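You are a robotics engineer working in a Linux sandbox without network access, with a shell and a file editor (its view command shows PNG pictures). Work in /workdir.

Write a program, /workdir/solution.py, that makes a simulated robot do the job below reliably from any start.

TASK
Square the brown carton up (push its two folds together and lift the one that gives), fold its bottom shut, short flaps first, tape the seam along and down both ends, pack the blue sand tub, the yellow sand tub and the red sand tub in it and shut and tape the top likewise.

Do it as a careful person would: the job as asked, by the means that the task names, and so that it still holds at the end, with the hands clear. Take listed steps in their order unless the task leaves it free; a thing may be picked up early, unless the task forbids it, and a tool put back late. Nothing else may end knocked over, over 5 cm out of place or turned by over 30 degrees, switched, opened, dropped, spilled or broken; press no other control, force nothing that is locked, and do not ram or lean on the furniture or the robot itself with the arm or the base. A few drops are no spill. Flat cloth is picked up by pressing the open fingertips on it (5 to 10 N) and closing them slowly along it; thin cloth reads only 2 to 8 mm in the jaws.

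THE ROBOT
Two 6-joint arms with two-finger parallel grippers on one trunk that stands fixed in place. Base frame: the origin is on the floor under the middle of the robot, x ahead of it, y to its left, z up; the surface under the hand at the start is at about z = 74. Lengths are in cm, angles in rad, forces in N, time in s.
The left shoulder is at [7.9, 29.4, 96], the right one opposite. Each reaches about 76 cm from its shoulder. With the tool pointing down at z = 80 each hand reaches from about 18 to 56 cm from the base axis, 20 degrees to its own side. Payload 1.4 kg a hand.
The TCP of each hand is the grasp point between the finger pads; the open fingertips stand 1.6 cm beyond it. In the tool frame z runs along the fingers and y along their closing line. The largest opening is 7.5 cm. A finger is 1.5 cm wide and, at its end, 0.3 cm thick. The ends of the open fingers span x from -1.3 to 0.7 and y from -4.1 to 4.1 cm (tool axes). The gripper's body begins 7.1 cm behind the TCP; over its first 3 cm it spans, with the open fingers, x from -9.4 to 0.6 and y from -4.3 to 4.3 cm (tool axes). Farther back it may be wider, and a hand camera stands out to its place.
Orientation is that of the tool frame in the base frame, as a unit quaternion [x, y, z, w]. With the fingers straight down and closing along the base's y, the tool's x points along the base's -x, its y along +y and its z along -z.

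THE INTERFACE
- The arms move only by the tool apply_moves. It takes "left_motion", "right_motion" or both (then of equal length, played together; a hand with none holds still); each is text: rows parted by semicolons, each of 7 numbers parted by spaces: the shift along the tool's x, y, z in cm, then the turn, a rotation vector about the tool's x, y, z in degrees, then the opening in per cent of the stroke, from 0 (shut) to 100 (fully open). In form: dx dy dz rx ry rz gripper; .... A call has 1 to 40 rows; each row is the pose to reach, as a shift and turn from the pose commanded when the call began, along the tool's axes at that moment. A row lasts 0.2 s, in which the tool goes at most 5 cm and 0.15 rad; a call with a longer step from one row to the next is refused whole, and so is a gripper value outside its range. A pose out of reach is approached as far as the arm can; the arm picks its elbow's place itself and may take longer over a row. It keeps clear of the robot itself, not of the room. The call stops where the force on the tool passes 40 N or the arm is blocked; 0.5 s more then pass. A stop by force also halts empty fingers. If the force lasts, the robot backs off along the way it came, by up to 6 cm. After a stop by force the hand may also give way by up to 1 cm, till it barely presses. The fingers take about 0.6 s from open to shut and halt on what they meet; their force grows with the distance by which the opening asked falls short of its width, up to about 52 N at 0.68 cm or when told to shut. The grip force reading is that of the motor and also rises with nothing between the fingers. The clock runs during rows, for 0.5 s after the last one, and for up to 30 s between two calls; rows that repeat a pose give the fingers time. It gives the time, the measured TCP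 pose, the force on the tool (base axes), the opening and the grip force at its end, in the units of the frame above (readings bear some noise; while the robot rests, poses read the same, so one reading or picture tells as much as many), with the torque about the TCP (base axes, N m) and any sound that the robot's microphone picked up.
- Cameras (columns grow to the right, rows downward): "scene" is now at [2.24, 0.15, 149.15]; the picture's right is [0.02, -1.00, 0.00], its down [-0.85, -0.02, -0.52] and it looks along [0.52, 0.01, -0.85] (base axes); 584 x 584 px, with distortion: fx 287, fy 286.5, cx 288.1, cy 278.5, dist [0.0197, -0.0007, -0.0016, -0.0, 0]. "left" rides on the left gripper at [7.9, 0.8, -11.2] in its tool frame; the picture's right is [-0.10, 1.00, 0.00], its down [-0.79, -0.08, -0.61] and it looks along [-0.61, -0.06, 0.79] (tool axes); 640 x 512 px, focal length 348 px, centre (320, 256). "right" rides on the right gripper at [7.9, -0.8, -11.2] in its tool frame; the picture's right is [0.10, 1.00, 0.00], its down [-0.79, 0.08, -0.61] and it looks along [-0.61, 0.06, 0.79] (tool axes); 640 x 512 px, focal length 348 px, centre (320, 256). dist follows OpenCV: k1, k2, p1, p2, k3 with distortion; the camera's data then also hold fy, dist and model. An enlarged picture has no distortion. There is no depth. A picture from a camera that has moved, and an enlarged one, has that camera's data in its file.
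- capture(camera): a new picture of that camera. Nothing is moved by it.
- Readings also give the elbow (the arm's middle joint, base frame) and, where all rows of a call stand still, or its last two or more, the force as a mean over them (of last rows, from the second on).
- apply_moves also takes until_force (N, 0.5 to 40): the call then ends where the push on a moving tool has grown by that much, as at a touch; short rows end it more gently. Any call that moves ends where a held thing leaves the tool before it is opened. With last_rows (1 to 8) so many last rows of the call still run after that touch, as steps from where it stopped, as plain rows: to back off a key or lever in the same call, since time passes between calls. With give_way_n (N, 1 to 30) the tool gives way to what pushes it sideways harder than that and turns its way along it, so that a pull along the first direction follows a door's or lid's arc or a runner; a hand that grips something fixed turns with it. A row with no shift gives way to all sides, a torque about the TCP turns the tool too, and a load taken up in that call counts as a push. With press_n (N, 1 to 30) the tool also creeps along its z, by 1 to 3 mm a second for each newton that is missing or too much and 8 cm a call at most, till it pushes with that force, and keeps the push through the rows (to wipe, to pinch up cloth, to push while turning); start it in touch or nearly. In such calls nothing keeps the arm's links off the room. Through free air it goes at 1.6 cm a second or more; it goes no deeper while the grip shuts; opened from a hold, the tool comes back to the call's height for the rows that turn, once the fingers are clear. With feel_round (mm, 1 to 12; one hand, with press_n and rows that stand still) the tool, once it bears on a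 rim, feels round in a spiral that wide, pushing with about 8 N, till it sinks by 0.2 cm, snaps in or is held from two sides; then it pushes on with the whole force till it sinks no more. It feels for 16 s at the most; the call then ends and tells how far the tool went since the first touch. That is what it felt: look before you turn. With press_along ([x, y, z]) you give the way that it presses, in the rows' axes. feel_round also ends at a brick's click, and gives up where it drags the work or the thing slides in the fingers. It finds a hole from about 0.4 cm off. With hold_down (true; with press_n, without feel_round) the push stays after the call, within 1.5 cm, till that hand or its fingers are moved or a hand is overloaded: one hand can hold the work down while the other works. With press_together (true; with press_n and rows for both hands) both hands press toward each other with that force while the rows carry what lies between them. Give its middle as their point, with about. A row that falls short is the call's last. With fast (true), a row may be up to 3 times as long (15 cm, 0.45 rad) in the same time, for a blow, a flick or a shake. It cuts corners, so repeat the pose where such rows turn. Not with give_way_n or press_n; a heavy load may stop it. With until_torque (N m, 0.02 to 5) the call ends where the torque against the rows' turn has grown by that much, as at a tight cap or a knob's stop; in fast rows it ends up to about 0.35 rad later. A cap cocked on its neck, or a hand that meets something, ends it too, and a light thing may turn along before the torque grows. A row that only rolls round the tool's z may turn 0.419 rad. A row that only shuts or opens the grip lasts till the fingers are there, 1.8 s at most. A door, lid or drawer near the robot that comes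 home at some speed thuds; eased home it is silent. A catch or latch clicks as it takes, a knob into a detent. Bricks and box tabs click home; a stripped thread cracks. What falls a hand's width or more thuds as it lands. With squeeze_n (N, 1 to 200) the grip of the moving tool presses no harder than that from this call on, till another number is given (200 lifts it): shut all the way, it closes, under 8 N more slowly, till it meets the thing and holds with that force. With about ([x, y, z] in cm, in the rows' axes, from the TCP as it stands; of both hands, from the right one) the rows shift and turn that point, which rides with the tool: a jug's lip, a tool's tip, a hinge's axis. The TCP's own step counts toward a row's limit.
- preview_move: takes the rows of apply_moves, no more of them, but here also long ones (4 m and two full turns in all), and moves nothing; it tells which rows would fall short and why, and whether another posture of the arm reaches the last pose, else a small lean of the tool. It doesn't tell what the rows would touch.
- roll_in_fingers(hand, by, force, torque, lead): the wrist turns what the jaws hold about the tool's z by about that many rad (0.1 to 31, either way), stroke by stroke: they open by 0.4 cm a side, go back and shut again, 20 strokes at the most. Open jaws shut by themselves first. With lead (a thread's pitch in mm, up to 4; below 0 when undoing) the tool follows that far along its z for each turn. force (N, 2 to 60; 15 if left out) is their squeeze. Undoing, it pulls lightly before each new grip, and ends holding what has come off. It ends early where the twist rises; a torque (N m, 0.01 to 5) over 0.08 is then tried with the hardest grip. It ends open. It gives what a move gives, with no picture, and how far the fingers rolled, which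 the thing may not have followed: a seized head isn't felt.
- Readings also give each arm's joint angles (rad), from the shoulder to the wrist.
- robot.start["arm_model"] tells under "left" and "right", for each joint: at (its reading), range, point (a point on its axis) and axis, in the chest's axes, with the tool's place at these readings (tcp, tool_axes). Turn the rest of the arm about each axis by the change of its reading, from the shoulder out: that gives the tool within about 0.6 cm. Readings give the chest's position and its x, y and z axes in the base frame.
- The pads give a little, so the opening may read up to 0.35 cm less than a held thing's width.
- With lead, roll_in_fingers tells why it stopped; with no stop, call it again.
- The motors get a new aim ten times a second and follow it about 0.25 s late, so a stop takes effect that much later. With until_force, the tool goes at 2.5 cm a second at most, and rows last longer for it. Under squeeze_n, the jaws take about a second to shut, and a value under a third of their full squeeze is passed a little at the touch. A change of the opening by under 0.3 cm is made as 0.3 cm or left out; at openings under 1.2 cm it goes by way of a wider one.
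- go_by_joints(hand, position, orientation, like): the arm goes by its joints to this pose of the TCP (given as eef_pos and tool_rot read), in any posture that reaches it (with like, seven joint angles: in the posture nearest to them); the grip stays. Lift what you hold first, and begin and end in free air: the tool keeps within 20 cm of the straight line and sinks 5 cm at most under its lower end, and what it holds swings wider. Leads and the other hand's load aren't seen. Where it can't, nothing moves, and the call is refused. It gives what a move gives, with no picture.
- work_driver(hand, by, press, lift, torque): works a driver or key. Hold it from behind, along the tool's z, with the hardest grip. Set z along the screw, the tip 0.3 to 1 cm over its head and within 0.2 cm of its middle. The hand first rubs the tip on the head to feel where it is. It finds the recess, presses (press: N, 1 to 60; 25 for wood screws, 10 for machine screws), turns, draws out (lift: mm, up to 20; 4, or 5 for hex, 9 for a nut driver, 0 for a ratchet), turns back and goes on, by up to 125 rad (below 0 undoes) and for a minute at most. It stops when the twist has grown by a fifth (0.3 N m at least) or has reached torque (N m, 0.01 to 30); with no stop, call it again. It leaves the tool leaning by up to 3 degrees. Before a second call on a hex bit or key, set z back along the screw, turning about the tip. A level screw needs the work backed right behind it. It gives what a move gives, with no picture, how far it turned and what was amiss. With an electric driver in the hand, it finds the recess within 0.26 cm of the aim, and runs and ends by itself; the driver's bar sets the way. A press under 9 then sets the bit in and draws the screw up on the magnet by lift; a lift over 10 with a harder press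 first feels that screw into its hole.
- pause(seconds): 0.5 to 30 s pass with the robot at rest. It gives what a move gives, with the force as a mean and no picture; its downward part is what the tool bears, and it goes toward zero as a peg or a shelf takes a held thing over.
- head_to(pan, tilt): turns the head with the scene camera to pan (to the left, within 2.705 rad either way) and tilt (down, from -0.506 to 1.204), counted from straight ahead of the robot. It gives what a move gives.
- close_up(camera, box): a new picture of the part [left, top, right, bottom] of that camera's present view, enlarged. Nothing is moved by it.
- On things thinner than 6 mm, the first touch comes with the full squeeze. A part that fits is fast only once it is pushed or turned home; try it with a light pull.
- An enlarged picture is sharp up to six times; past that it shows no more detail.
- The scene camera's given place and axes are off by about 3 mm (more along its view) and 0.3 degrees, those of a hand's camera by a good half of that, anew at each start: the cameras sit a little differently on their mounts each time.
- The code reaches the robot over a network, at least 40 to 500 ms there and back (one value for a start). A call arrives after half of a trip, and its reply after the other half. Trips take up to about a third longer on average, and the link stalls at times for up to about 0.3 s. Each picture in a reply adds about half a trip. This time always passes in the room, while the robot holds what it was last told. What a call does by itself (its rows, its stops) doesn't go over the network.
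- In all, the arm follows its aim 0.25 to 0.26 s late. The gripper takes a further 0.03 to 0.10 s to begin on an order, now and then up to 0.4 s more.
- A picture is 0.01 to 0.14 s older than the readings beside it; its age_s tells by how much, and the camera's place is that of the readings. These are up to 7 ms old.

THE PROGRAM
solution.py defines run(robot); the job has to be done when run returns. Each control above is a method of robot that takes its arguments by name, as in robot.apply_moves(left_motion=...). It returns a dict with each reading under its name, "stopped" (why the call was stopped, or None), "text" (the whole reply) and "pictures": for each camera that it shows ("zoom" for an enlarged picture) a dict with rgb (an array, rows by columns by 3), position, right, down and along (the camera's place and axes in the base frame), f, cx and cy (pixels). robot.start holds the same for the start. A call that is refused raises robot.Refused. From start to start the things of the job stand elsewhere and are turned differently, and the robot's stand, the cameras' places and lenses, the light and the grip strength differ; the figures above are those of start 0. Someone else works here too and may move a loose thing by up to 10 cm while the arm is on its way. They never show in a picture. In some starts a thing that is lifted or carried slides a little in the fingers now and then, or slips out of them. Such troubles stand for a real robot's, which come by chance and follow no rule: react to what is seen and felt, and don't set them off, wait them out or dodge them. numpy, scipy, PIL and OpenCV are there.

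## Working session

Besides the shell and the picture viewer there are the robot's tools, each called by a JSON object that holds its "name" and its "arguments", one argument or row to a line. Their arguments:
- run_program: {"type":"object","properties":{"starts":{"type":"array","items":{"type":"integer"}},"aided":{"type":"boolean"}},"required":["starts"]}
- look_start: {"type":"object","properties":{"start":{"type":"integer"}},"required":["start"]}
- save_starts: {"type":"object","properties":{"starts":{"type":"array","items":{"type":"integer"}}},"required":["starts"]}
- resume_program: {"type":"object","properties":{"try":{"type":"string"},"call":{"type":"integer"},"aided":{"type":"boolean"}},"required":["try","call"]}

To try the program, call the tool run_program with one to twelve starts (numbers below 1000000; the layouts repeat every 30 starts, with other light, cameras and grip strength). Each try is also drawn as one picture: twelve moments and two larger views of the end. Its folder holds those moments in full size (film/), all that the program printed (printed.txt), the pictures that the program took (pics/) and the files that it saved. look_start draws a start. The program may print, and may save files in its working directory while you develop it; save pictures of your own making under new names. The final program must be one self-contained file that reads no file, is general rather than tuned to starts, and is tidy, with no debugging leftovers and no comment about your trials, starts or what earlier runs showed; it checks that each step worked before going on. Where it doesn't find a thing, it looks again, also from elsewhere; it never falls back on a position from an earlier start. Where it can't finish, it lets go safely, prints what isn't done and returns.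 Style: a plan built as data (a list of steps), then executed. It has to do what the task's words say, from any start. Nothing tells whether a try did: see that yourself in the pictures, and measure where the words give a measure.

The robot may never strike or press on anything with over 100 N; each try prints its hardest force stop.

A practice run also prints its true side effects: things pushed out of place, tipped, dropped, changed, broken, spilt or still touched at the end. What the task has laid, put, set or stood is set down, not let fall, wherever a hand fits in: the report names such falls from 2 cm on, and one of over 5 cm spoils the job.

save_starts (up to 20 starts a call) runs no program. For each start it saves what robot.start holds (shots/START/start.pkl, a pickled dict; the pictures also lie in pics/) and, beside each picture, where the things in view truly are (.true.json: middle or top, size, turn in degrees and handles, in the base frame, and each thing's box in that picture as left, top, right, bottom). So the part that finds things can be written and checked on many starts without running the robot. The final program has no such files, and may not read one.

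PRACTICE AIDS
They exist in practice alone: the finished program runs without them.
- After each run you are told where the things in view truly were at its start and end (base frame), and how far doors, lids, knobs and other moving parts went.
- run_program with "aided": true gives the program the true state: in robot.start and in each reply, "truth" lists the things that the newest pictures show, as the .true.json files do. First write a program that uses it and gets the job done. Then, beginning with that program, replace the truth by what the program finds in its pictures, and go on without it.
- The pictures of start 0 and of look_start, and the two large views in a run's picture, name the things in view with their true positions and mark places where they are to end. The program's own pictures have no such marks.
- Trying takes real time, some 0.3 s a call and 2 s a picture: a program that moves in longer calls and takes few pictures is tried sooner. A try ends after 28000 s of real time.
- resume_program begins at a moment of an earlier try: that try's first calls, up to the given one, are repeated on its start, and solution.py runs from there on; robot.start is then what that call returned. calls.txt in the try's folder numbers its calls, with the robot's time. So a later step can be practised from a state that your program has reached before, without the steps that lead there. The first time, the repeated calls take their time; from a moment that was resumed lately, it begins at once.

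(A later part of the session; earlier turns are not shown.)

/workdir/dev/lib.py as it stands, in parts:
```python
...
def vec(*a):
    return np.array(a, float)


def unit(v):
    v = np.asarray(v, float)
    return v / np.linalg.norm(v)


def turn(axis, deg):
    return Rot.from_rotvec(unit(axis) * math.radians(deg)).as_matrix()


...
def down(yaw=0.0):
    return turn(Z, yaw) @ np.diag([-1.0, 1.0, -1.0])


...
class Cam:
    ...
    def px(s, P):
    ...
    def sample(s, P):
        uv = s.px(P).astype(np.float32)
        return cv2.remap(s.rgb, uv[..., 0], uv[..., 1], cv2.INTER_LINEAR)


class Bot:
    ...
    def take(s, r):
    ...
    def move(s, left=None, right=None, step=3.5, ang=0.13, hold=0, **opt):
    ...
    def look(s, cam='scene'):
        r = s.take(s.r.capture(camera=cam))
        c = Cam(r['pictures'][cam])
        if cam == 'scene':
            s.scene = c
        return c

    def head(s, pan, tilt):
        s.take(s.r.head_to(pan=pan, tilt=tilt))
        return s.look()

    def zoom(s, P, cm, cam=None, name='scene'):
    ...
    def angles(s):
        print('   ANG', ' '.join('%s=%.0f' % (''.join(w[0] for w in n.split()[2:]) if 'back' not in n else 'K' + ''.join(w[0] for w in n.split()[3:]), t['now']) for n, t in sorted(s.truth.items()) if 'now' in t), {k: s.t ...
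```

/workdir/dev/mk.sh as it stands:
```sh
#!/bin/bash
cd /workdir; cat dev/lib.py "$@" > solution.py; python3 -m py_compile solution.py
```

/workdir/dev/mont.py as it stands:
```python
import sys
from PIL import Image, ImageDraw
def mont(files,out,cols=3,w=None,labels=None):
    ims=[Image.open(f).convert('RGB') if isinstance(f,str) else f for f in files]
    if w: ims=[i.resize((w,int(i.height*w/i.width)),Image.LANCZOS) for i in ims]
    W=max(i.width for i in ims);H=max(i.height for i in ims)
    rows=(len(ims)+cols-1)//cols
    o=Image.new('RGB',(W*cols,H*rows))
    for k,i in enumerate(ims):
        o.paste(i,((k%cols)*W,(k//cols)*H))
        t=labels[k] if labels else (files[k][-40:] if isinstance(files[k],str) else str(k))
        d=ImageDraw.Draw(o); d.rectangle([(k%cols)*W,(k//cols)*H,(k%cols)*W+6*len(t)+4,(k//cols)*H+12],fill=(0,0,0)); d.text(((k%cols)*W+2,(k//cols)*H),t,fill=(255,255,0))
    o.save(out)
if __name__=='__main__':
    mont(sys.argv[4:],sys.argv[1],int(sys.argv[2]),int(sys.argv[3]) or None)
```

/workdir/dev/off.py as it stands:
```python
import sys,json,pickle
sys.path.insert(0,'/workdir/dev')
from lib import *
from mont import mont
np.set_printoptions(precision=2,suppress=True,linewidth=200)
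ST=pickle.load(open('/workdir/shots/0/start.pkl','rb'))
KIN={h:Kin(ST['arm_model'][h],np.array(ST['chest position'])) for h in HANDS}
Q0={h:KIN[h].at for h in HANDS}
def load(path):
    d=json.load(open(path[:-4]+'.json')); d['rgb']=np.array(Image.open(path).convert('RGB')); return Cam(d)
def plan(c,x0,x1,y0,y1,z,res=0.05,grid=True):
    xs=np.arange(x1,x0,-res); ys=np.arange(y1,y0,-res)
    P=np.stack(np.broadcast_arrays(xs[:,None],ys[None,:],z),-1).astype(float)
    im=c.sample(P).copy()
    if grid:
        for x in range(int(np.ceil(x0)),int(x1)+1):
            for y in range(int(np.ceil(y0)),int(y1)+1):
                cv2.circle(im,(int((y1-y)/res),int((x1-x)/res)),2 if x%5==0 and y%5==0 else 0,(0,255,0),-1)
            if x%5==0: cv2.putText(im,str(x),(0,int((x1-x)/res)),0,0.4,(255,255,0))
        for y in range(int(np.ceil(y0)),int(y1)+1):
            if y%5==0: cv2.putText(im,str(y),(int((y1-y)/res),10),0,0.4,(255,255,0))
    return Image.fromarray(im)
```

```bash
cd /workdir; D=$(ls -d runs/* | tail -1); cut -c1-330 $D/printed.txt; ls $D/pics | grep png | tr '\n' ' '
```

```text
<class 'list'> [{'name': 'brown carton', 'centre': [41.3, -13.9, 74.2], 'size': [22.0, 10.1, 0.4], 'yaw': -98.0, 'tilt': 0, 'foot_top_z': [74.0, 74.3]}, {'name': 'blue sand tub', 'centre': [46.5, 21.0, 76.5], 'size': [5.2, 5.2, 4.2], 'yaw': -107.0, 'tilt': 0, 'foot_top_z': [74.4, 78.6]}, {'name': 'brown carton ins
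t2 l goal [30. 40. 95.] err [0.18 0.28 0.07] [0.1 0.1 0.1] F [-0.5, -0.7, -1.1] w 7.5
t7 r goal [ 45.  -8. 100.] err [-1.77 -0.13 -0.57] [-6.2 14.3 -4.1] F [-0.7, 0.2, -0.6] w 7.5
   !! None ['right hand out of reach, approached as far as the arm can: row 16 (row 16: joint 4 at its end (1 is at the shoulder); short by 0.9 cm and 0.157 rad)']
t8 r goal [ 45.  -8. 100.] err [-1.59 -0.1  -0.41] [-42.6 -22.3 -19.6] F [-0.2, 0.2, 0.7] w 7.5
   !! None ['right hand out of reach, approached as far as the arm can: row 1 (row 1: joint 4 at its end (1 is at the shoulder); short by 0.1 cm and 0.07 rad)']
t10 r goal [ 45.  -8. 100.] err [-1.36 -0.12 -0.15] [-39.7 -20.2 -17.8] F [-1.3, 0.4, 0.4] w 0.0
   !! None ['right hand out of reach, approached as far as the arm can: row 1 (row 1: joint 4 at its end (1 is at the shoulder); short by 0.2 cm and 0.07 rad)']
t11 r goal [ 45.  -8. 100.] err [-1.33 -0.06 -0.01] [-1.7 17.8 -0.3] F [-0.4, -0.5, -0.5] w 0.0
   !! None ['right hand out of reach, approached as far as the arm can: row 1 (row 1: joint 4 at its end (1 is at the shoulder); short by 0.3 cm and 0.105 rad)']
t19 r goal [ 46.3 -52.9  88.9] err [ 0.53 -0.26 -0.13] [-0.9 -1.7 -0. ] F [-10.7, 5.0, -3.3] w 5.25
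t21 r goal [ 46.3 -52.9  77.4] err [ 0.24 -0.13  0.69] [-0.3 -0.6 -0. ] F [-9.6, 5.4, 2.1] w 5.25
t23 r goal [ 46.3 -52.9  77.4] err [ 0.17 -0.14  0.77] [-0.3 -0.3 -0.1] F [2.9, -1.2, 2.7] w 2.18
time: 22.9
left_eef_pos: [30.22, 40.27, 95.08]
left_tool_rot: [-0.088, 0.996, 0.001, -0.001]
left_ft_force: [-1.2, 0.3, 0.3]
left_mean force: [-0.78, -0.31, -0.27]
left_wrist_torque: [0.04, -0.01, 0.04]
left_width: 7.5
left_grip_force: 0.0
left_joint angles: [-0.367, 0.136, 0.0, 1.796, 1.21, 1.574, -0.192]
left_elbow: [11.2, 32.02, 122.19]
right_eef_pos: [46.47, -53.04, 78.17]
right_tool_rot: [0.071, 0.997, -0.002, 0.003]
right_ft_force: [2.9, -1.2, 2.7]
right_mean force: [1.26, -0.6, 2.14]
right_wrist_torque: [-0.06, 0.05, 0.01]
right_width: 2.18
right_grip_force: 52.1
right_joint angles: [-0.485, 1.124, 0.0, 0.894, 1.117, 1.573, -0.344]
right_elbow: [28.82, -42.0, 107.37]
right joints allow a turn about the tool's z of: [2.443, -1.745]
chest position: [-0.0, 0.01, 96.02]
chest axes: [[1.0, 0.0, 0.0], [0.0, 1.0, -0.0001], [0.0, 0.0001, 1.0]]
head pan, tilt: [-0.599, 0.901]
t25 r goal [ 46.3 -52.9  86.9] err [-0.17  0.08 -1.07] [ 0.7  1.4 -0.1] F [-11.7, 6.1, -6.0] w 2.18
{'name': 'red tape gun', 'centre': [51.3, -51.1, 84.4], 'size': [30.7, 12.5, 5.8], 'yaw': -4.0, 'tilt': 2, 'foot_top_z': [80.9, 87.8], 'handles': [[41.8, -52.1, 84.6]]}
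t29 r goal [ 38. -25.  97.] err [-0.1  -0.21 -0.95] [-0.7  1.7 -0.3] F [-1.4, -0.4, -5.6] w 2.18
{'name': 'red tape gun', 'centre': [41.2, -21.2, 94.7], 'size': [30.7, 12.5, 5.8], 'yaw': 34.0, 'tilt': 2, 'foot_top_z': [91.2, 98.2], 'handles': [[34.4, -27.8, 95.0]]}
t34 r goal [ 38. -25.  97.] err [ 0.12 -0.48 -0.82] [-1.1  0.7 -0.4] F [7.9, 1.8, -2.0] w 2.18
t36 r goal [ 45. -20. 103.] err [-0.92 -0.81 -2.38] [-2.3  4.8  0.1] F [4.8, 4.6, -0.4] w 2.18
t38 r goal [ 45. -20. 108.] err [-0.04 -0.31 -3.17] [-4.7  6.4  0.6] F [0.1, -0.8, -2.2] w 2.18
{'name': 'red tape gun', 'centre': [46.3, -15.2, 102.4], 'size': [30.7, 12.5, 5.8], 'yaw': 91.0, 'tilt': 82, 'foot_top_z': [95.8, 109.0], 'handles': [[46.7, -24.5, 104.1]]}
000_left.png 000_right.png 000_scene.png 003_scene.png 005_zoom.png 008_zoom.png 009_zoom.png 012_zoom.png 013_zoom.png 014_right.png 016_scene.png 019_right.png 021_right.png 025_right.png 026_scene.png 030_scene.png 031_zoom.png 033_zoom.png 035_zoom.png 038_zoom.png 039_scene.png 040_right.png 
```

```bash
cd /workdir; P=runs/005_start0/pics; ./py dev/mont.py tmp/m.png 3 0 $P/005_zoom.png $P/008_zoom.png $P/013_zoom.png $P/031_zoom.png $P/033_zoom.png $P/035_zoom.png $P/038_zoom.png $P/021_right.png $P/040_right.png
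```

```text
(no output)
```

View /workdir/tmp/m.png

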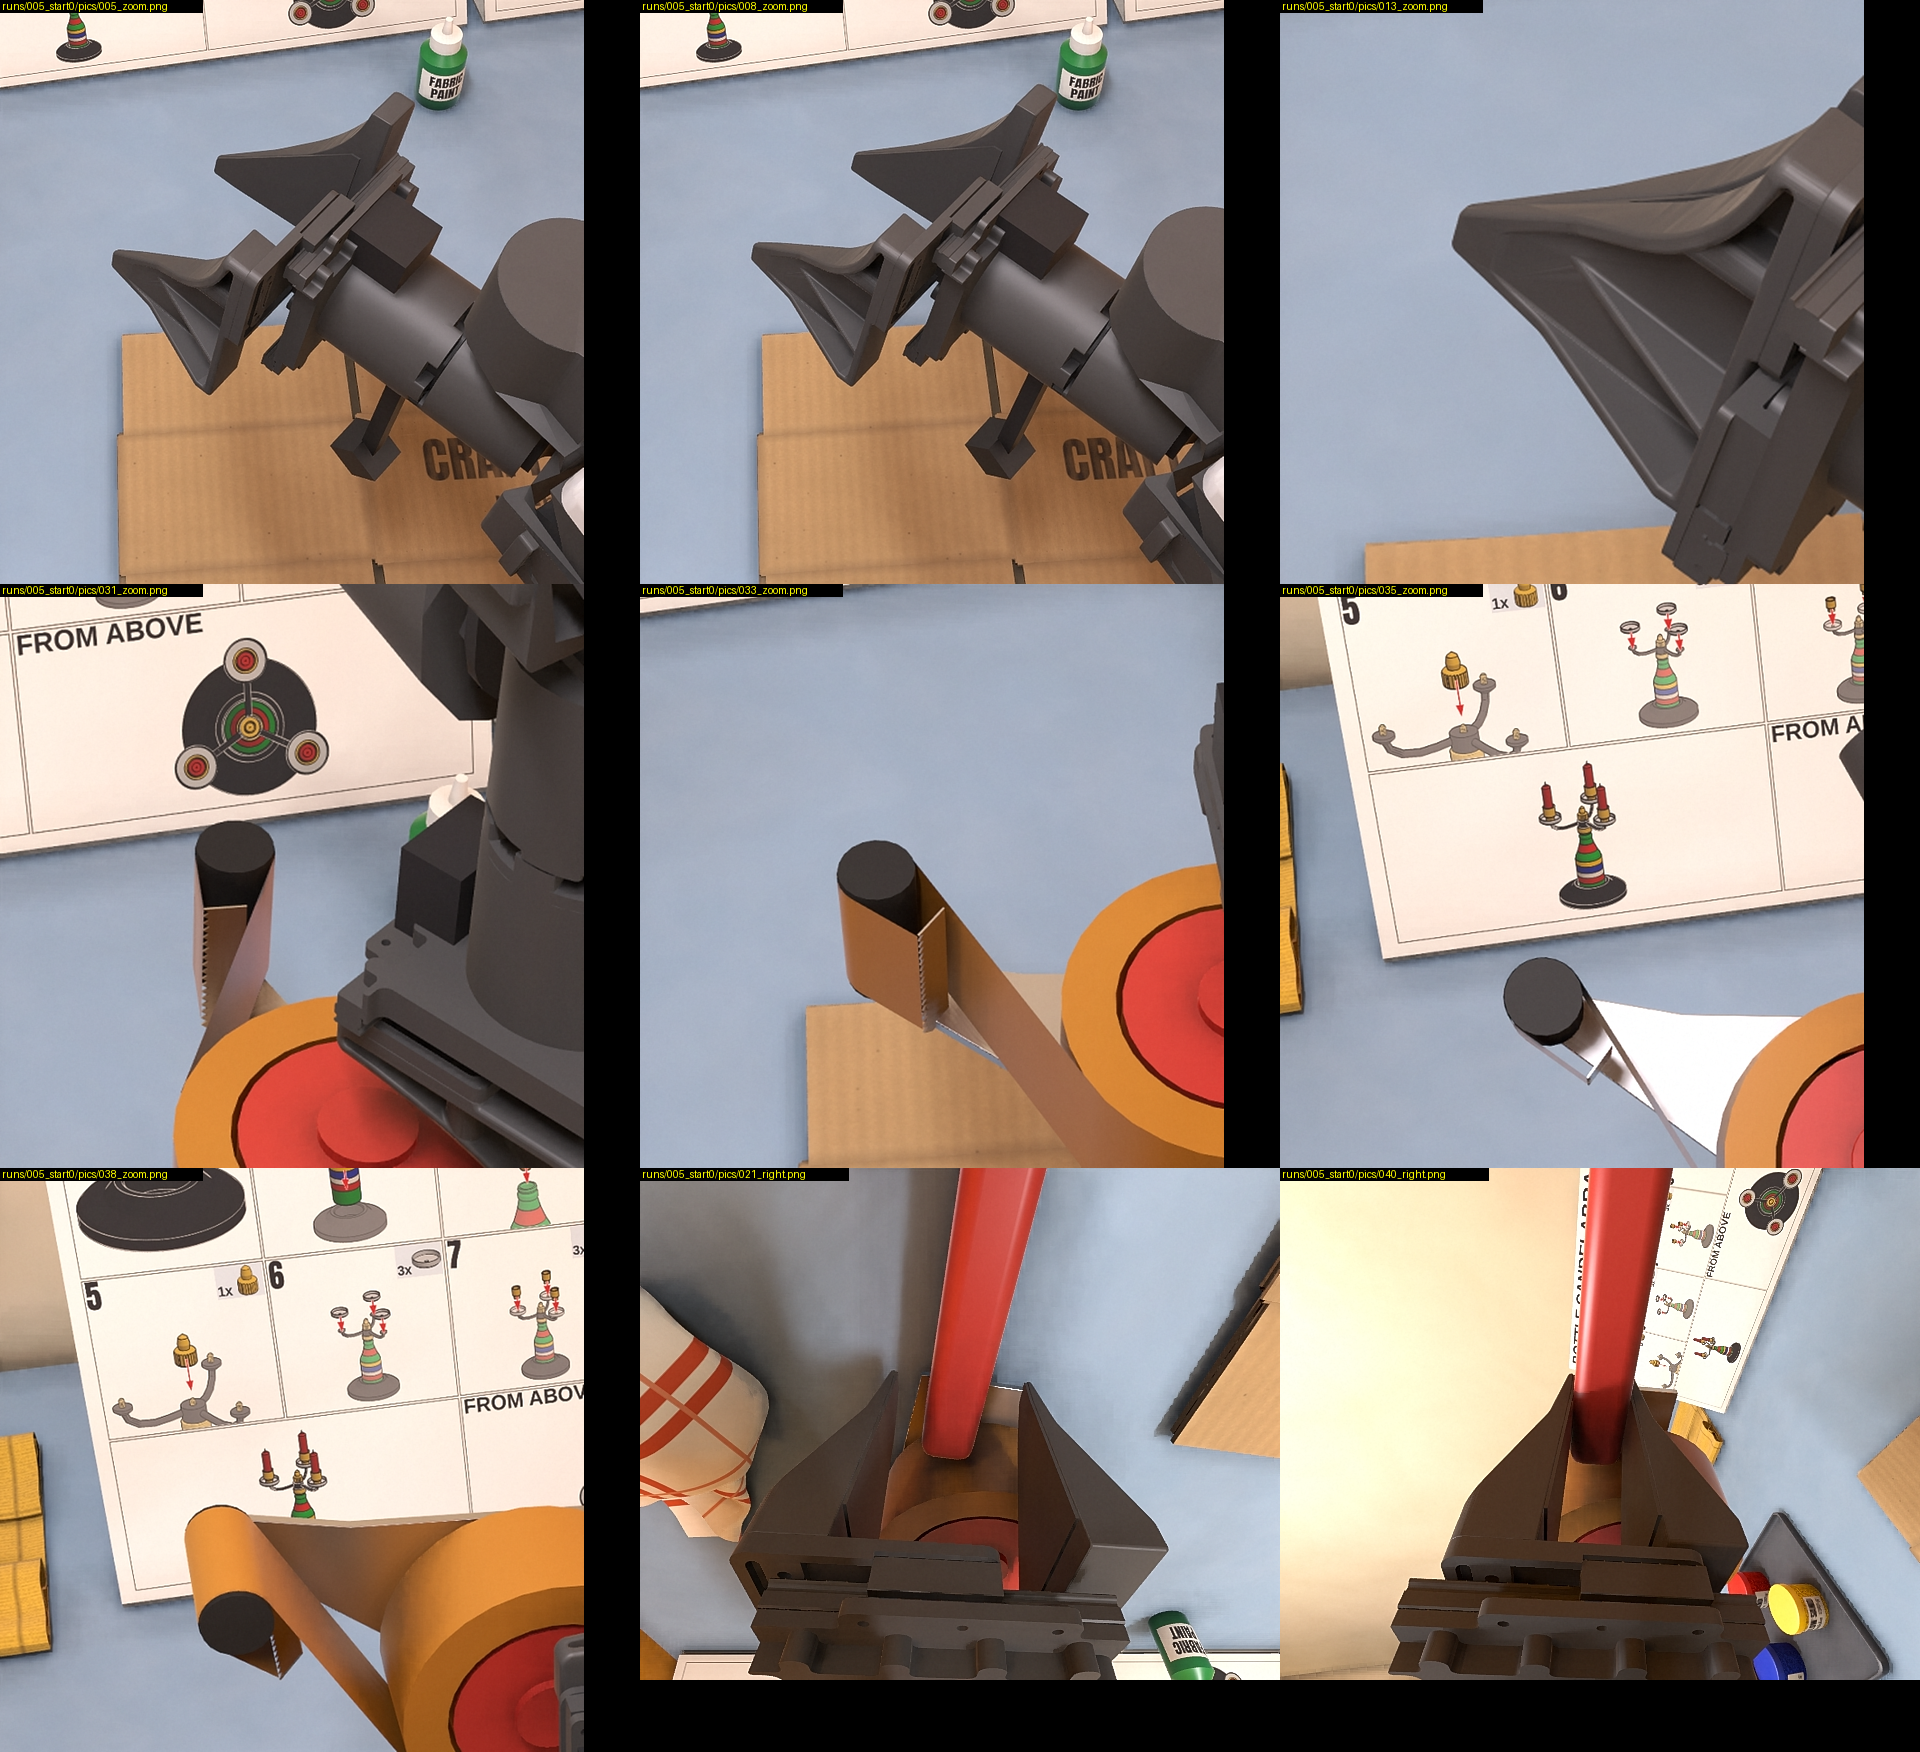

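```bash
cd /workdir; cat > tmp/a.py <<'E'
from off import *
c=load('runs/004_start0/pics/010_zoom.png')
O=vec(41.3,-13.9,0); yaw=-97.7
u=turn(Z,yaw)@X; w=np.cross(Z,u)
def rect(c,z,res=0.035):
    us=np.arange(-13,28,res); ws=np.arange(15,-15,-res)
    P=O+us[None,:,None]*u+ws[:,None,None]*w+z*Z
    im=c.sample(P).copy()
    for a in range(-13,28):
        for b in range(-15,15):
            cv2.circle(im,(int((a+13)/res),int((15-b)/res)),2 if a%5==0 and b%5==0 else 0,(0,255,0),-1)
    return Image.fromarray(im)
rect(c,75.2).save('tmp/m.png')
ims=[]
for s in range(12):
    c=load('shots/%d/pics/000_right.png'%s)
    T={t['name']:t for t in json.load(open('shots/%d/pics/000_right.true.json'%s))['things']}
    t=T['brown carton left wall']; w=-unit(vec(*t['axis'][:2],0)); u=np.cross(w,Z); O=vec(*t['centre'][:2],0)+3.45*u
    im=c.rgb.copy()
    def P(a,b,z=75.1): return tuple(np.round(c.px(O+a*u+b*w+z*Z)).astype(int).tolist())
    for b in (-12.6,-5,5,12.6): cv2.line(im,P(-11,b),P(26,b),(0,255,0))
    for a in (-11,4,26): cv2.line(im,P(a,-12.6),P(a,12.6),(0,255,0))
    ims.append(Image.fromarray(im))
mont(ims,'tmp/m2.png',4,400)
E
./py tmp/a.py
```

```text
(no output)
```

View /workdir/tmp/m.png

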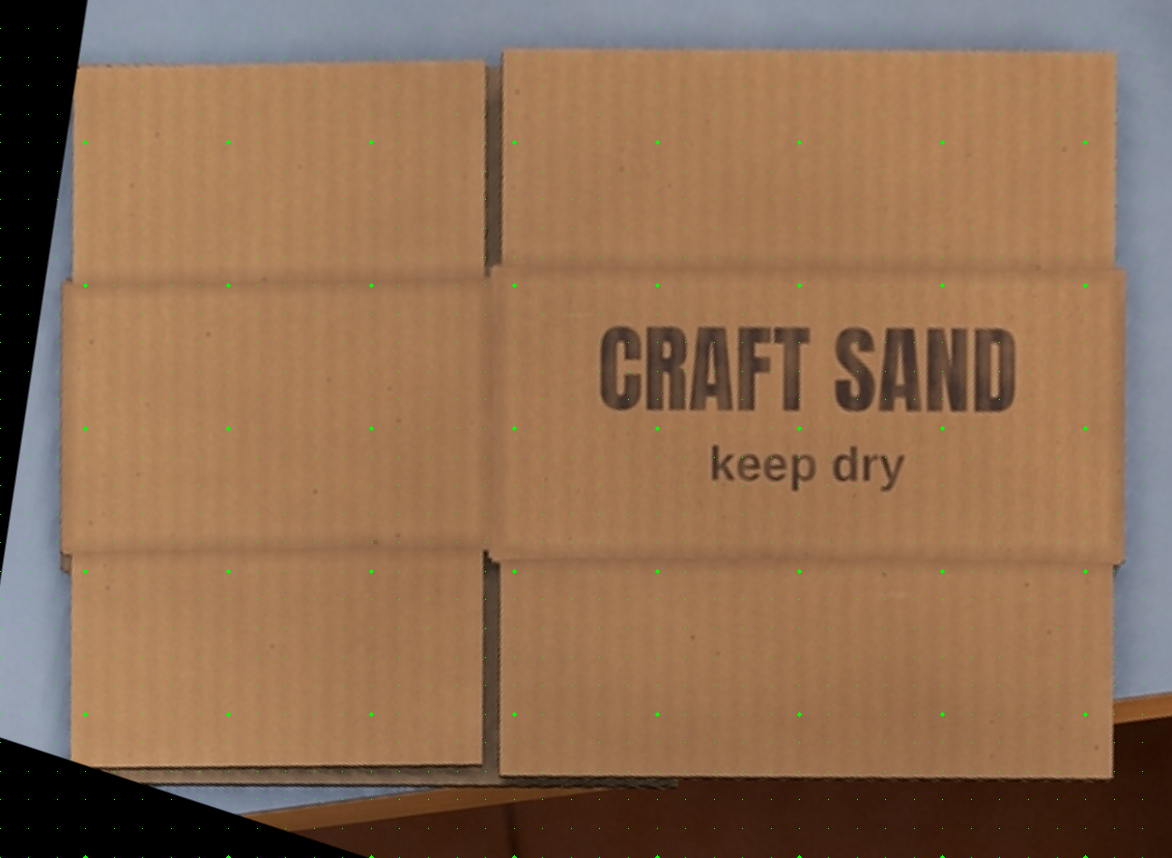

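View /workdir/tmp/m2.png

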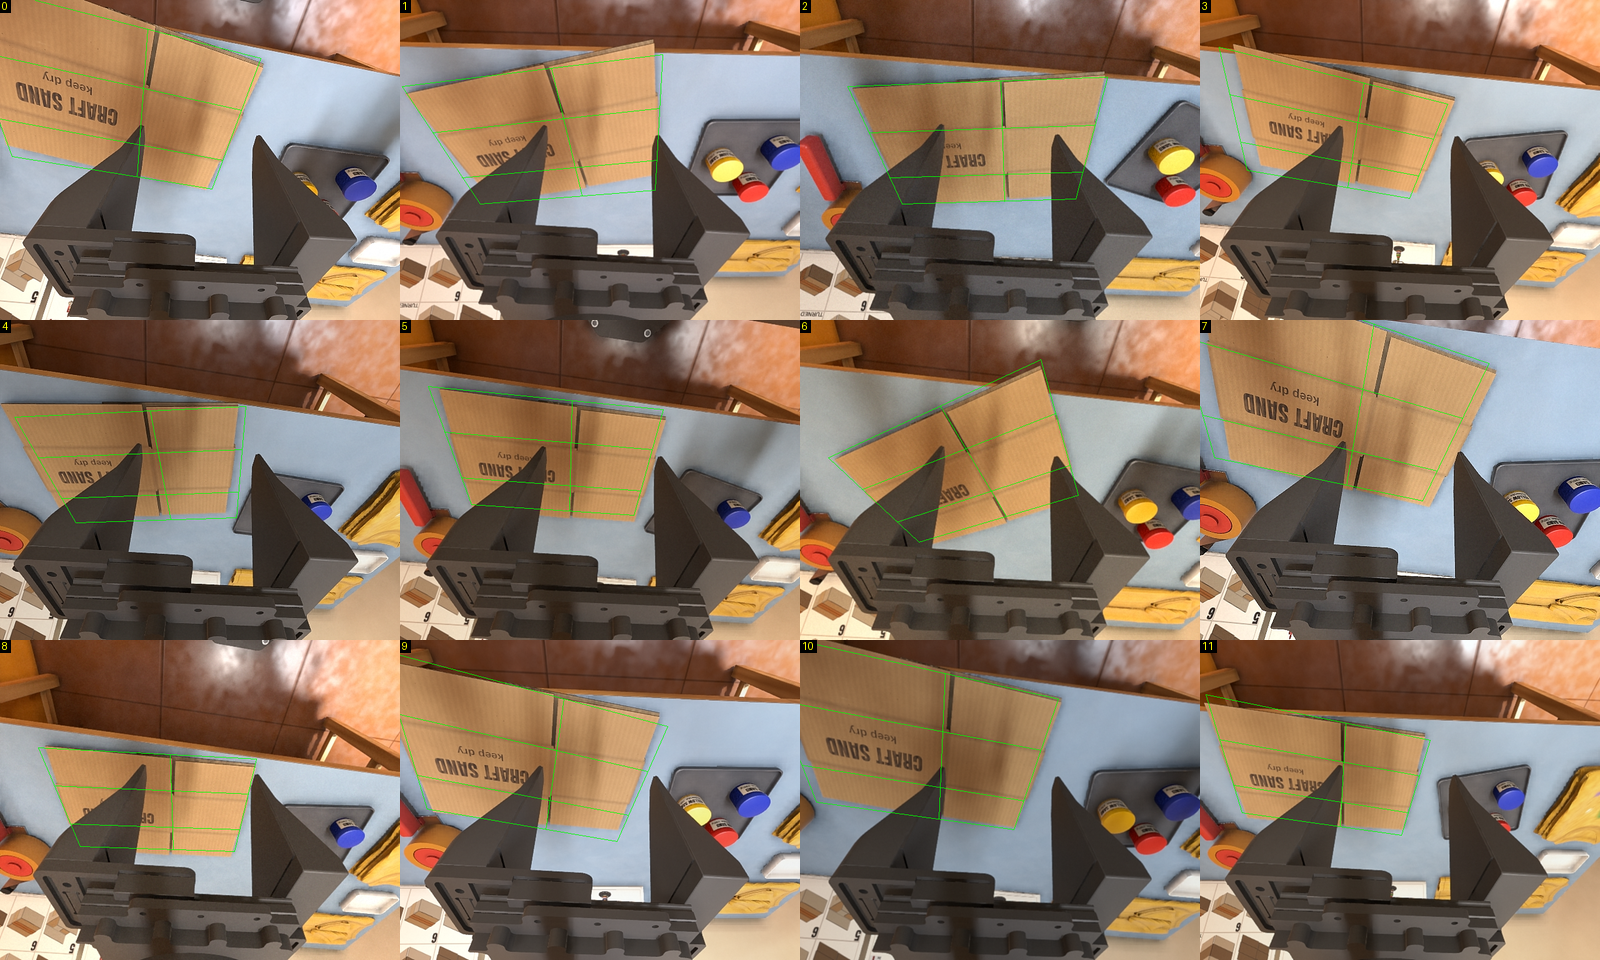

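```bash
cd /workdir
cat > tmp/e.py <<'E'


def at(P, R, q):
    return P - R @ np.asarray(q, float)


def run(robot):
    b = Bot(robot)
    t = b.truth['brown carton left wall']
    w = -unit(vec(*t['axis'][:2], 0)); u = np.cross(w, Z); O = vec(*t['centre'][:2], 74) + 3.45 * u
    yaw = math.degrees(math.atan2(w[1], w[0]))
    RL = turn(w, -35) @ down(yaw); RR = turn(w, 35) @ down(yaw)
    tipL = vec(0, 0, 1.6); tipR = vec(0, -3.75, 1.6)
    b.head(-0.4, 1.0)
    PL = O - 13 * u; PR = O + 28 * u
    b.move(left=(at(PL + 8 * Z, RL, tipL), RL, 0), right=(at(PR + 8 * Z, RR, tipR), RR, 100))
    b.move(left=(at(PL - 0.5 * Z, RL, tipL), RL), right=(at(PR - 0.5 * Z, RR, tipR), RR), step=1.5)
    b.look(); b.zoom(O + 7 * u, 28)
    PL = O - 10.8 * u; PR = O + 24.5 * u
    b.move(left=(at(PL - 0.3 * Z, RL, tipL), RL), right=(at(PR + 0 * Z, RR, tipR), RR), step=0.7)
    b.angles(); b.look('right'); b.angles()
    C = O + 11 * u + 0.2 * Z
    Q = vec(0, -3.75, 0)
    def arc(a, r=14.0):
        return (at(C + r * (math.cos(math.radians(a)) * u + math.sin(math.radians(a)) * Z), RR, Q), RR)
    a0 = 5
    for a1 in (20, 45, 70, 90, 110):
        b.move(right=[arc(a) for a in np.arange(a0 + 5, a1 + 1, 5)], step=1.5)
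        a0 = a1
        b.angles()
        if a1 in (20, 70, 110):
            b.zoom(O + 7 * u, 28); b.angles()
    b.move(right=[arc(90, 15), arc(70, 17), arc(60, 22)], step=1.5)
    b.zoom(O + 7 * u, 28); b.angles()
    b.take(robot.pause(seconds=10)); b.angles()
E
dev/mk.sh tmp/e.py; cat > dev/last.sh <<'E'
#!/bin/bash
cd /workdir; D=$(ls -d runs/* | tail -1); echo $D; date; cut -c1-${2:-260} $D/printed.txt | tail -${1:-80}
F=$(ls $D/pics/*.png | grep -v '/000_')
[ -n "$F" ] && ./py dev/mont.py tmp/m.png ${3:-4} ${4:-450} $F
E
chmod +x dev/last.sh
```

```text
(no output)
```

{"name": "run_program", "arguments": {
  "starts": [28],
  "aided": true
}}

```text
start 28: the program ran to its end; ended at 32 s after 19 calls; force stops 0; side effects: yellow tub is still touched; picture: runs/006_start28/film.png
truly, at the start (base frame, cm): brown carton middle [51.5, -16.0, 74.2], turned -90.0 degrees; blue sand tub middle [49.5, 13.7, 76.5], turned -109.0 degrees; brown carton inside top [47.0, -16.0, 81.8], turned -90.0 degrees; yellow sand tub middle [52.3, 4.3, 76.5], turned -71.0 degrees; red sand tub middle [58.5, 12.0, 76.5], turned -102.0 degrees; brown carton left bottom flap middle [43.0, -12.5, 74.8], turned to 0.0 degrees (shut 90.0, open 0.0); brown carton front bottom flap middle [42.6, -16.0, 74.2], turned to 0.0 degrees (shut 90.0, open 0.0); brown carton back bottom flap middle [42.6, -31.0, 75.1], turned to 0.0 degrees (shut 90.0, open 0.0); brown carton left wall middle [51.5, -12.5, 74.8], turned to 2.0 degrees (shut 90.0, open 0.0); brown carton back wall middle [51.5, -31.0, 75.1], turned to 178.0 degrees (shut 90.0, open 0.0); brown carton left top flap middle [60.0, -12.5, 74.8], turned to 0.0 degrees (shut 90.0, open 0.0); brown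 carton front top flap middle [60.4, -16.0, 74.2], turned to 0.0 degrees (shut 90.0, open 0.0); folded yellow t-shirt middle [51.8, 35.8, 77.1], turned -89.0 degrees; folded yellow t-shirt middle [52.9, 35.1, 75.0], turned -91.0 degrees; brown carton back top flap middle [60.4, -31.0, 75.1], turned to 0.0 degrees (shut 90.0, open 0.0); order tray middle [53.5, 9.0, 74.6], turned -90.0 degrees
truly, at the end (base frame, cm): brown carton middle [51.5, -16.0, 74.2], turned -90.0 degrees; blue sand tub middle [49.5, 13.7, 76.5], turned -109.0 degrees; brown carton inside top [47.0, -16.0, 81.8], turned -90.0 degrees; yellow sand tub middle [52.3, 4.3, 76.5], turned -71.0 degrees; red sand tub middle [58.5, 12.0, 76.5], turned -102.0 degrees; order tray middle [53.5, 9.0, 74.6], turned -90.0 degrees; brown carton left wall middle [51.5, -12.5, 74.8], turned to 2.0 degrees (shut 90.0, open 0.0); brown carton left bottom flap middle [43.0, -12.5, 74.8], turned to 0.0 degrees (shut 90.0, open 0.0); brown carton left top flap middle [60.0, -12.5, 74.8], turned to 0.0 degrees (shut 90.0, open 0.0); brown carton front bottom flap middle [42.6, -16.0, 74.2], turned to 0.0 degrees (shut 90.0, open 0.0); brown carton back wall middle [51.5, -31.0, 75.1], turned to 178.0 degrees (shut 90.0, open 0.0); brown carton front top flap middle [60.4, -16.0, 74.2], turned to 0.0 degrees (shut 90.0, open 0.0); brown carton back top flap middle [60.4, -31.0, 75.1], turned to 0.0 degrees (shut 90.0, open 0.0); brown carton back bottom flap middle [42.6, -31.0, 75.1], turned to 0.0 degrees (shut 90.0, open 0.0); green fabric paint middle [78.0, -37.0, 77.9], turned -90.0 degrees; red tape gun middle [56.0, -54.0, 76.9], turned 5.0 degrees
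truly, parts that move: brown carton left bottom flap turns from 90 (shut) to 0 (open) degrees: 0 at the start, 0 to 0 on the way, 0 at the end; brown carton front bottom flap turns from 90 (shut) to 0 (open) degrees: 0 at the start, 0 to 0 on the way, 0 at the end; brown carton back bottom flap turns from 90 (shut) to 0 (open) degrees: 0 at the start, 0 to 0 on the way, 0 at the end; brown carton left wall turns from 90 (shut) to 0 (open) degrees: 2 at the start, 2 to 2 on the way, 2 at the end; brown carton back wall turns from 90 (shut) to 0 (open) degrees: 178 at the start, 178 to 178 on the way, 178 at the end; brown carton left top flap turns from 90 (shut) to 0 (open) degrees: 0 at the start, 0 to 0 on the way, 0 at the end; brown carton front top flap turns from 90 (shut) to 0 (open) degrees: 0 at the start, 0 to 0 on the way, 0 at the end; brown carton back top flap turns from 90 (shut) to 0 (open) degrees: 0 at the start, 0 to 0 on the way, 0 at the end
 approached as far as the arm can: row 1 (row 1: joint 4 at its end (1 is at the shoulder); short by 0.6 cm and 0.035 rad)']
   ANG Kbf=0 Ktf=0 Kw=178 fbf=0 ftf=0 lbf=0 ltf=0 lw=2 rbf=-0 rw=2 {'centre': [51.5, -16.0, 74.2], 'yaw': -90.0, 'tilt': 0}
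   ANG Kbf=0 Ktf=0 Kw=178 fbf=0 ftf=0 lbf=0 ltf=0 lw=2 rbf=-0 rw=2 {'centre': [51.5, -16.0, 74.2], 'yaw': -90.0, 'tilt': 0}
t13 r goal [ 51.5 -33.8  86.3] err [-0.88 -4.19 -6.27] [-2.1 -1.8 -0.7] F [6.5, -2.9, -2.1] w 7.5
   !! None ['right hand out of reach, approached as far as the arm can: row 1 (row 1: joint 4 at its end (1 is at the shoulder); short by 0.7 cm and 0.035 rad)']
   ANG Kbf=0 Ktf=0 Kw=178 fbf=0 ftf=0 lbf=0 ltf=0 lw=2 rbf=-0 rw=2 {'centre': [51.5, -16.0, 74.2], 'yaw': -90.0, 'tilt': 0}
t14 r goal [ 51.5 -28.7  89.5] err [-0.68 -8.26 -8.13] [-2.  -2.  -0.5] F [7.7, -2.2, -1.9] w 7.5
   !! None ['right hand out of reach, approached as far as the arm can: row 2 (row 2: joint 4 at its end (1 is at the shoulder); short by 1.5 cm and 0.017 rad)']
   ANG Kbf=0 Ktf=0 Kw=178 fbf=0 ftf=0 lbf=0 ltf=0 lw=2 rbf=-0 rw=2 {'centre': [51.5, -16.0, 74.2], 'yaw': -90.0, 'tilt': 0}
   ANG Kbf=0 Ktf=0 Kw=178 fbf=0 ftf=0 lbf=0 ltf=0 lw=2 rbf=-0 rw=2 {'centre': [51.5, -16.0, 74.2], 'yaw': -90.0, 'tilt': 0}
t16 r goal [ 51.5 -23.9  90.4] err [-0.73 -8.17 -4.92] [-0.7 -0.5 -0.4] F [-2.5, 1.2, -2.8] w 7.5
   !! None ['right hand out of reach, approached as far as the arm can: row 5 (row 5: joint 4 at its end (1 is at the shoulder); short by 0.8 cm and 0.017 rad)']
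   ANG Kbf=0 Ktf=0 Kw=178 fbf=0 ftf=0 lbf=0 ltf=0 lw=2 rbf=-0 rw=2 {'centre': [51.5, -16.0, 74.2], 'yaw': -90.0, 'tilt': 0}
t19 r goal [ 51.5 -19.1  89.5] err [-0.9   0.17  0.71] [ 0.9  3.4 -0.4] F [9.6, -1.0, 1.3] w 7.5
   ANG Kbf=0 Ktf=0 Kw=178 fbf=0 ftf=0 lbf=0 ltf=0 lw=2 rbf=-0 rw=2 {'centre': [51.5, -16.0, 74.2], 'yaw': -90.0, 'tilt': 0}
   ANG Kbf=0 Ktf=0 Kw=178 fbf=0 ftf=0 lbf=0 ltf=0 lw=2 rbf=-0 rw=2 {'centre': [51.5, -16.0, 74.2], 'yaw': -90.0, 'tilt': 0}
t21 r goal [ 51.5 -34.9  95.4] err [ 0.93 13.11 -4.16] [ 0.8 -2.2 -0.3] F [-6.6, 1.7, -3.6] w 7.5
   !! None ['right hand out of reach, approached as far as the arm can: row 3 (row 3: joint 4 at its end (1 is at the shoulder); short by 0.7 cm and 0.0 rad)']
   ANG Kbf=0 Ktf=0 Kw=178 fbf=0 ftf=0 lbf=0 ltf=0 lw=2 rbf=-0 rw=2 {'centre': [51.5, -16.0, 74.2], 'yaw': -90.0, 'tilt': 0}
   ANG Kbf=0 Ktf=0 Kw=178 fbf=0 ftf=0 lbf=0 ltf=0 lw=2 rbf=-0 rw=2 {'centre': [51.5, -16.0, 74.2], 'yaw': -90.0, 'tilt': 0}
```

```bash
/workdir/dev/last.sh
```

```text
runs/006_start28
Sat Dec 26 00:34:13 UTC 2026
t5 l goal [51.5 -2.  83.3] err [-3.15  5.91  1.72] [ 4.7 -0.3  0.2] F [-9.0, 3.1, 0.1] w 0.0
t5 r goal [ 51.5 -41.8  85.5] err [-1.98  4.17  0.96] [-7.  -2.5 -0.1] F [-7.6, 3.1, -2.4] w 7.5
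   !! None ['right hand out of reach, approached as far as the arm can: row 14 (row 14: joint 4 at its end (1 is at the shoulder); short by 1.5 cm and 0.035 rad)']
t7 l goal [51.5 -2.  74.8] err [-1.84  3.99  6.97] [ 2.8 -0.1  0. ] F [-1.2, -0.4, -0.5] w 0.0
t7 r goal [ 51.5 -41.8  77. ] err [-1.58  3.27  7.13] [-5.5 -2.5 -0.3] F [-14.7, 8.1, -1.6] w 7.5
   !! None ['right hand out of reach, approached as far as the arm can: row 3 (row 3: joint 4 at its end (1 is at the shoulder); short by 0.9 cm and 0.017 rad)']
t10 l goal [51.5 -4.2 75. ] err [-0.86  2.53  3.28] [ 0.9 -0.5  0. ] F [-4.6, 1.3, 0.1] w 0.0
t10 r goal [ 51.5 -38.3  77.5] err [-0.18 -0.29  3.06] [-3.8 -3.9 -0.3] F [-5.7, 3.5, -2.0] w 7.5
   !! None ['right hand out of reach, approached as far as the arm can: row 8 (row 8: joint 4 at its end (1 is at the shoulder); short by 0.5 cm and 0.017 rad)']
   ANG Kbf=0 Ktf=0 Kw=178 fbf=0 ftf=0 lbf=0 ltf=0 lw=2 {'centre': [51.5, -16.0, 74.2], 'yaw': -90.0, 'tilt': 0}
   ANG Kbf=0 Ktf=0 Kw=178 fbf=0 ftf=0 lbf=0 ltf=0 lw=2 rbf=-0 rw=2 {'centre': [51.5, -16.0, 74.2], 'yaw': -90.0, 'tilt': 0}
t12 r goal [ 51.5 -37.   81.1] err [ 0.38 -1.6  -1.08] [-3.5 -5.  -0.5] F [-11.7, 6.0, -0.8] w 7.5
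   !! None ['right hand out of reach, approached as far as the arm can: row 1 (row 1: joint 4 at its end (1 is at the shoulder); short by 0.6 cm and 0.035 rad)']
   ANG Kbf=0 Ktf=0 Kw=178 fbf=0 ftf=0 lbf=0 ltf=0 lw=2 rbf=-0 rw=2 {'centre': [51.5, -16.0, 74.2], 'yaw': -90.0, 'tilt': 0}
   ANG Kbf=0 Ktf=0 Kw=178 fbf=0 ftf=0 lbf=0 ltf=0 lw=2 rbf=-0 rw=2 {'centre': [51.5, -16.0, 74.2], 'yaw': -90.0, 'tilt': 0}
t13 r goal [ 51.5 -33.8  86.3] err [-0.88 -4.19 -6.27] [-2.1 -1.8 -0.7] F [6.5, -2.9, -2.1] w 7.5
   !! None ['right hand out of reach, approached as far as the arm can: row 1 (row 1: joint 4 at its end (1 is at the shoulder); short by 0.7 cm and 0.035 rad)']
   ANG Kbf=0 Ktf=0 Kw=178 fbf=0 ftf=0 lbf=0 ltf=0 lw=2 rbf=-0 rw=2 {'centre': [51.5, -16.0, 74.2], 'yaw': -90.0, 'tilt': 0}
t14 r goal [ 51.5 -28.7  89.5] err [-0.68 -8.26 -8.13] [-2.  -2.  -0.5] F [7.7, -2.2, -1.9] w 7.5
   !! None ['right hand out of reach, approached as far as the arm can: row 2 (row 2: joint 4 at its end (1 is at the shoulder); short by 1.5 cm and 0.017 rad)']
   ANG Kbf=0 Ktf=0 Kw=178 fbf=0 ftf=0 lbf=0 ltf=0 lw=2 rbf=-0 rw=2 {'centre': [51.5, -16.0, 74.2], 'yaw': -90.0, 'tilt': 0}
   ANG Kbf=0 Ktf=0 Kw=178 fbf=0 ftf=0 lbf=0 ltf=0 lw=2 rbf=-0 rw=2 {'centre': [51.5, -16.0, 74.2], 'yaw': -90.0, 'tilt': 0}
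t16 r goal [ 51.5 -23.9  90.4] err [-0.73 -8.17 -4.92] [-0.7 -0.5 -0.4] F [-2.5, 1.2, -2.8] w 7.5
   !! None ['right hand out of reach, approached as far as the arm can: row 5 (row 5: joint 4 at its end (1 is at the shoulder); short by 0.8 cm and 0.017 rad)']
   ANG Kbf=0 Ktf=0 Kw=178 fbf=0 ftf=0 lbf=0 ltf=0 lw=2 rbf=-0 rw=2 {'centre': [51.5, -16.0, 74.2], 'yaw': -90.0, 'tilt': 0}
t19 r goal [ 51.5 -19.1  89.5] err [-0.9   0.17  0.71] [ 0.9  3.4 -0.4] F [9.6, -1.0, 1.3] w 7.5
   ANG Kbf=0 Ktf=0 Kw=178 fbf=0 ftf=0 lbf=0 ltf=0 lw=2 rbf=-0 rw=2 {'centre': [51.5, -16.0, 74.2], 'yaw': -90.0, 'tilt': 0}
   ANG Kbf=0 Ktf=0 Kw=178 fbf=0 ftf=0 lbf=0 ltf=0 lw=2 rbf=-0 rw=2 {'centre': [51.5, -16.0, 74.2], 'yaw': -90.0, 'tilt': 0}
t21 r goal [ 51.5 -34.9  95.4] err [ 0.93 13.11 -4.16] [ 0.8 -2.2 -0.3] F [-6.6, 1.7, -3.6] w 7.5
   !! None ['right hand out of reach, approached as far as the arm can: row 3 (row 3: joint 4 at its end (1 is at the shoulder); short by 0.7 cm and 0.0 rad)']
   ANG Kbf=0 Ktf=0 Kw=178 fbf=0 ftf=0 lbf=0 ltf=0 lw=2 rbf=-0 rw=2 {'centre': [51.5, -16.0, 74.2], 'yaw': -90.0, 'tilt': 0}
   ANG Kbf=0 Ktf=0 Kw=178 fbf=0 ftf=0 lbf=0 ltf=0 lw=2 rbf=-0 rw=2 {'centre': [51.5, -16.0, 74.2], 'yaw': -90.0, 'tilt': 0}
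```

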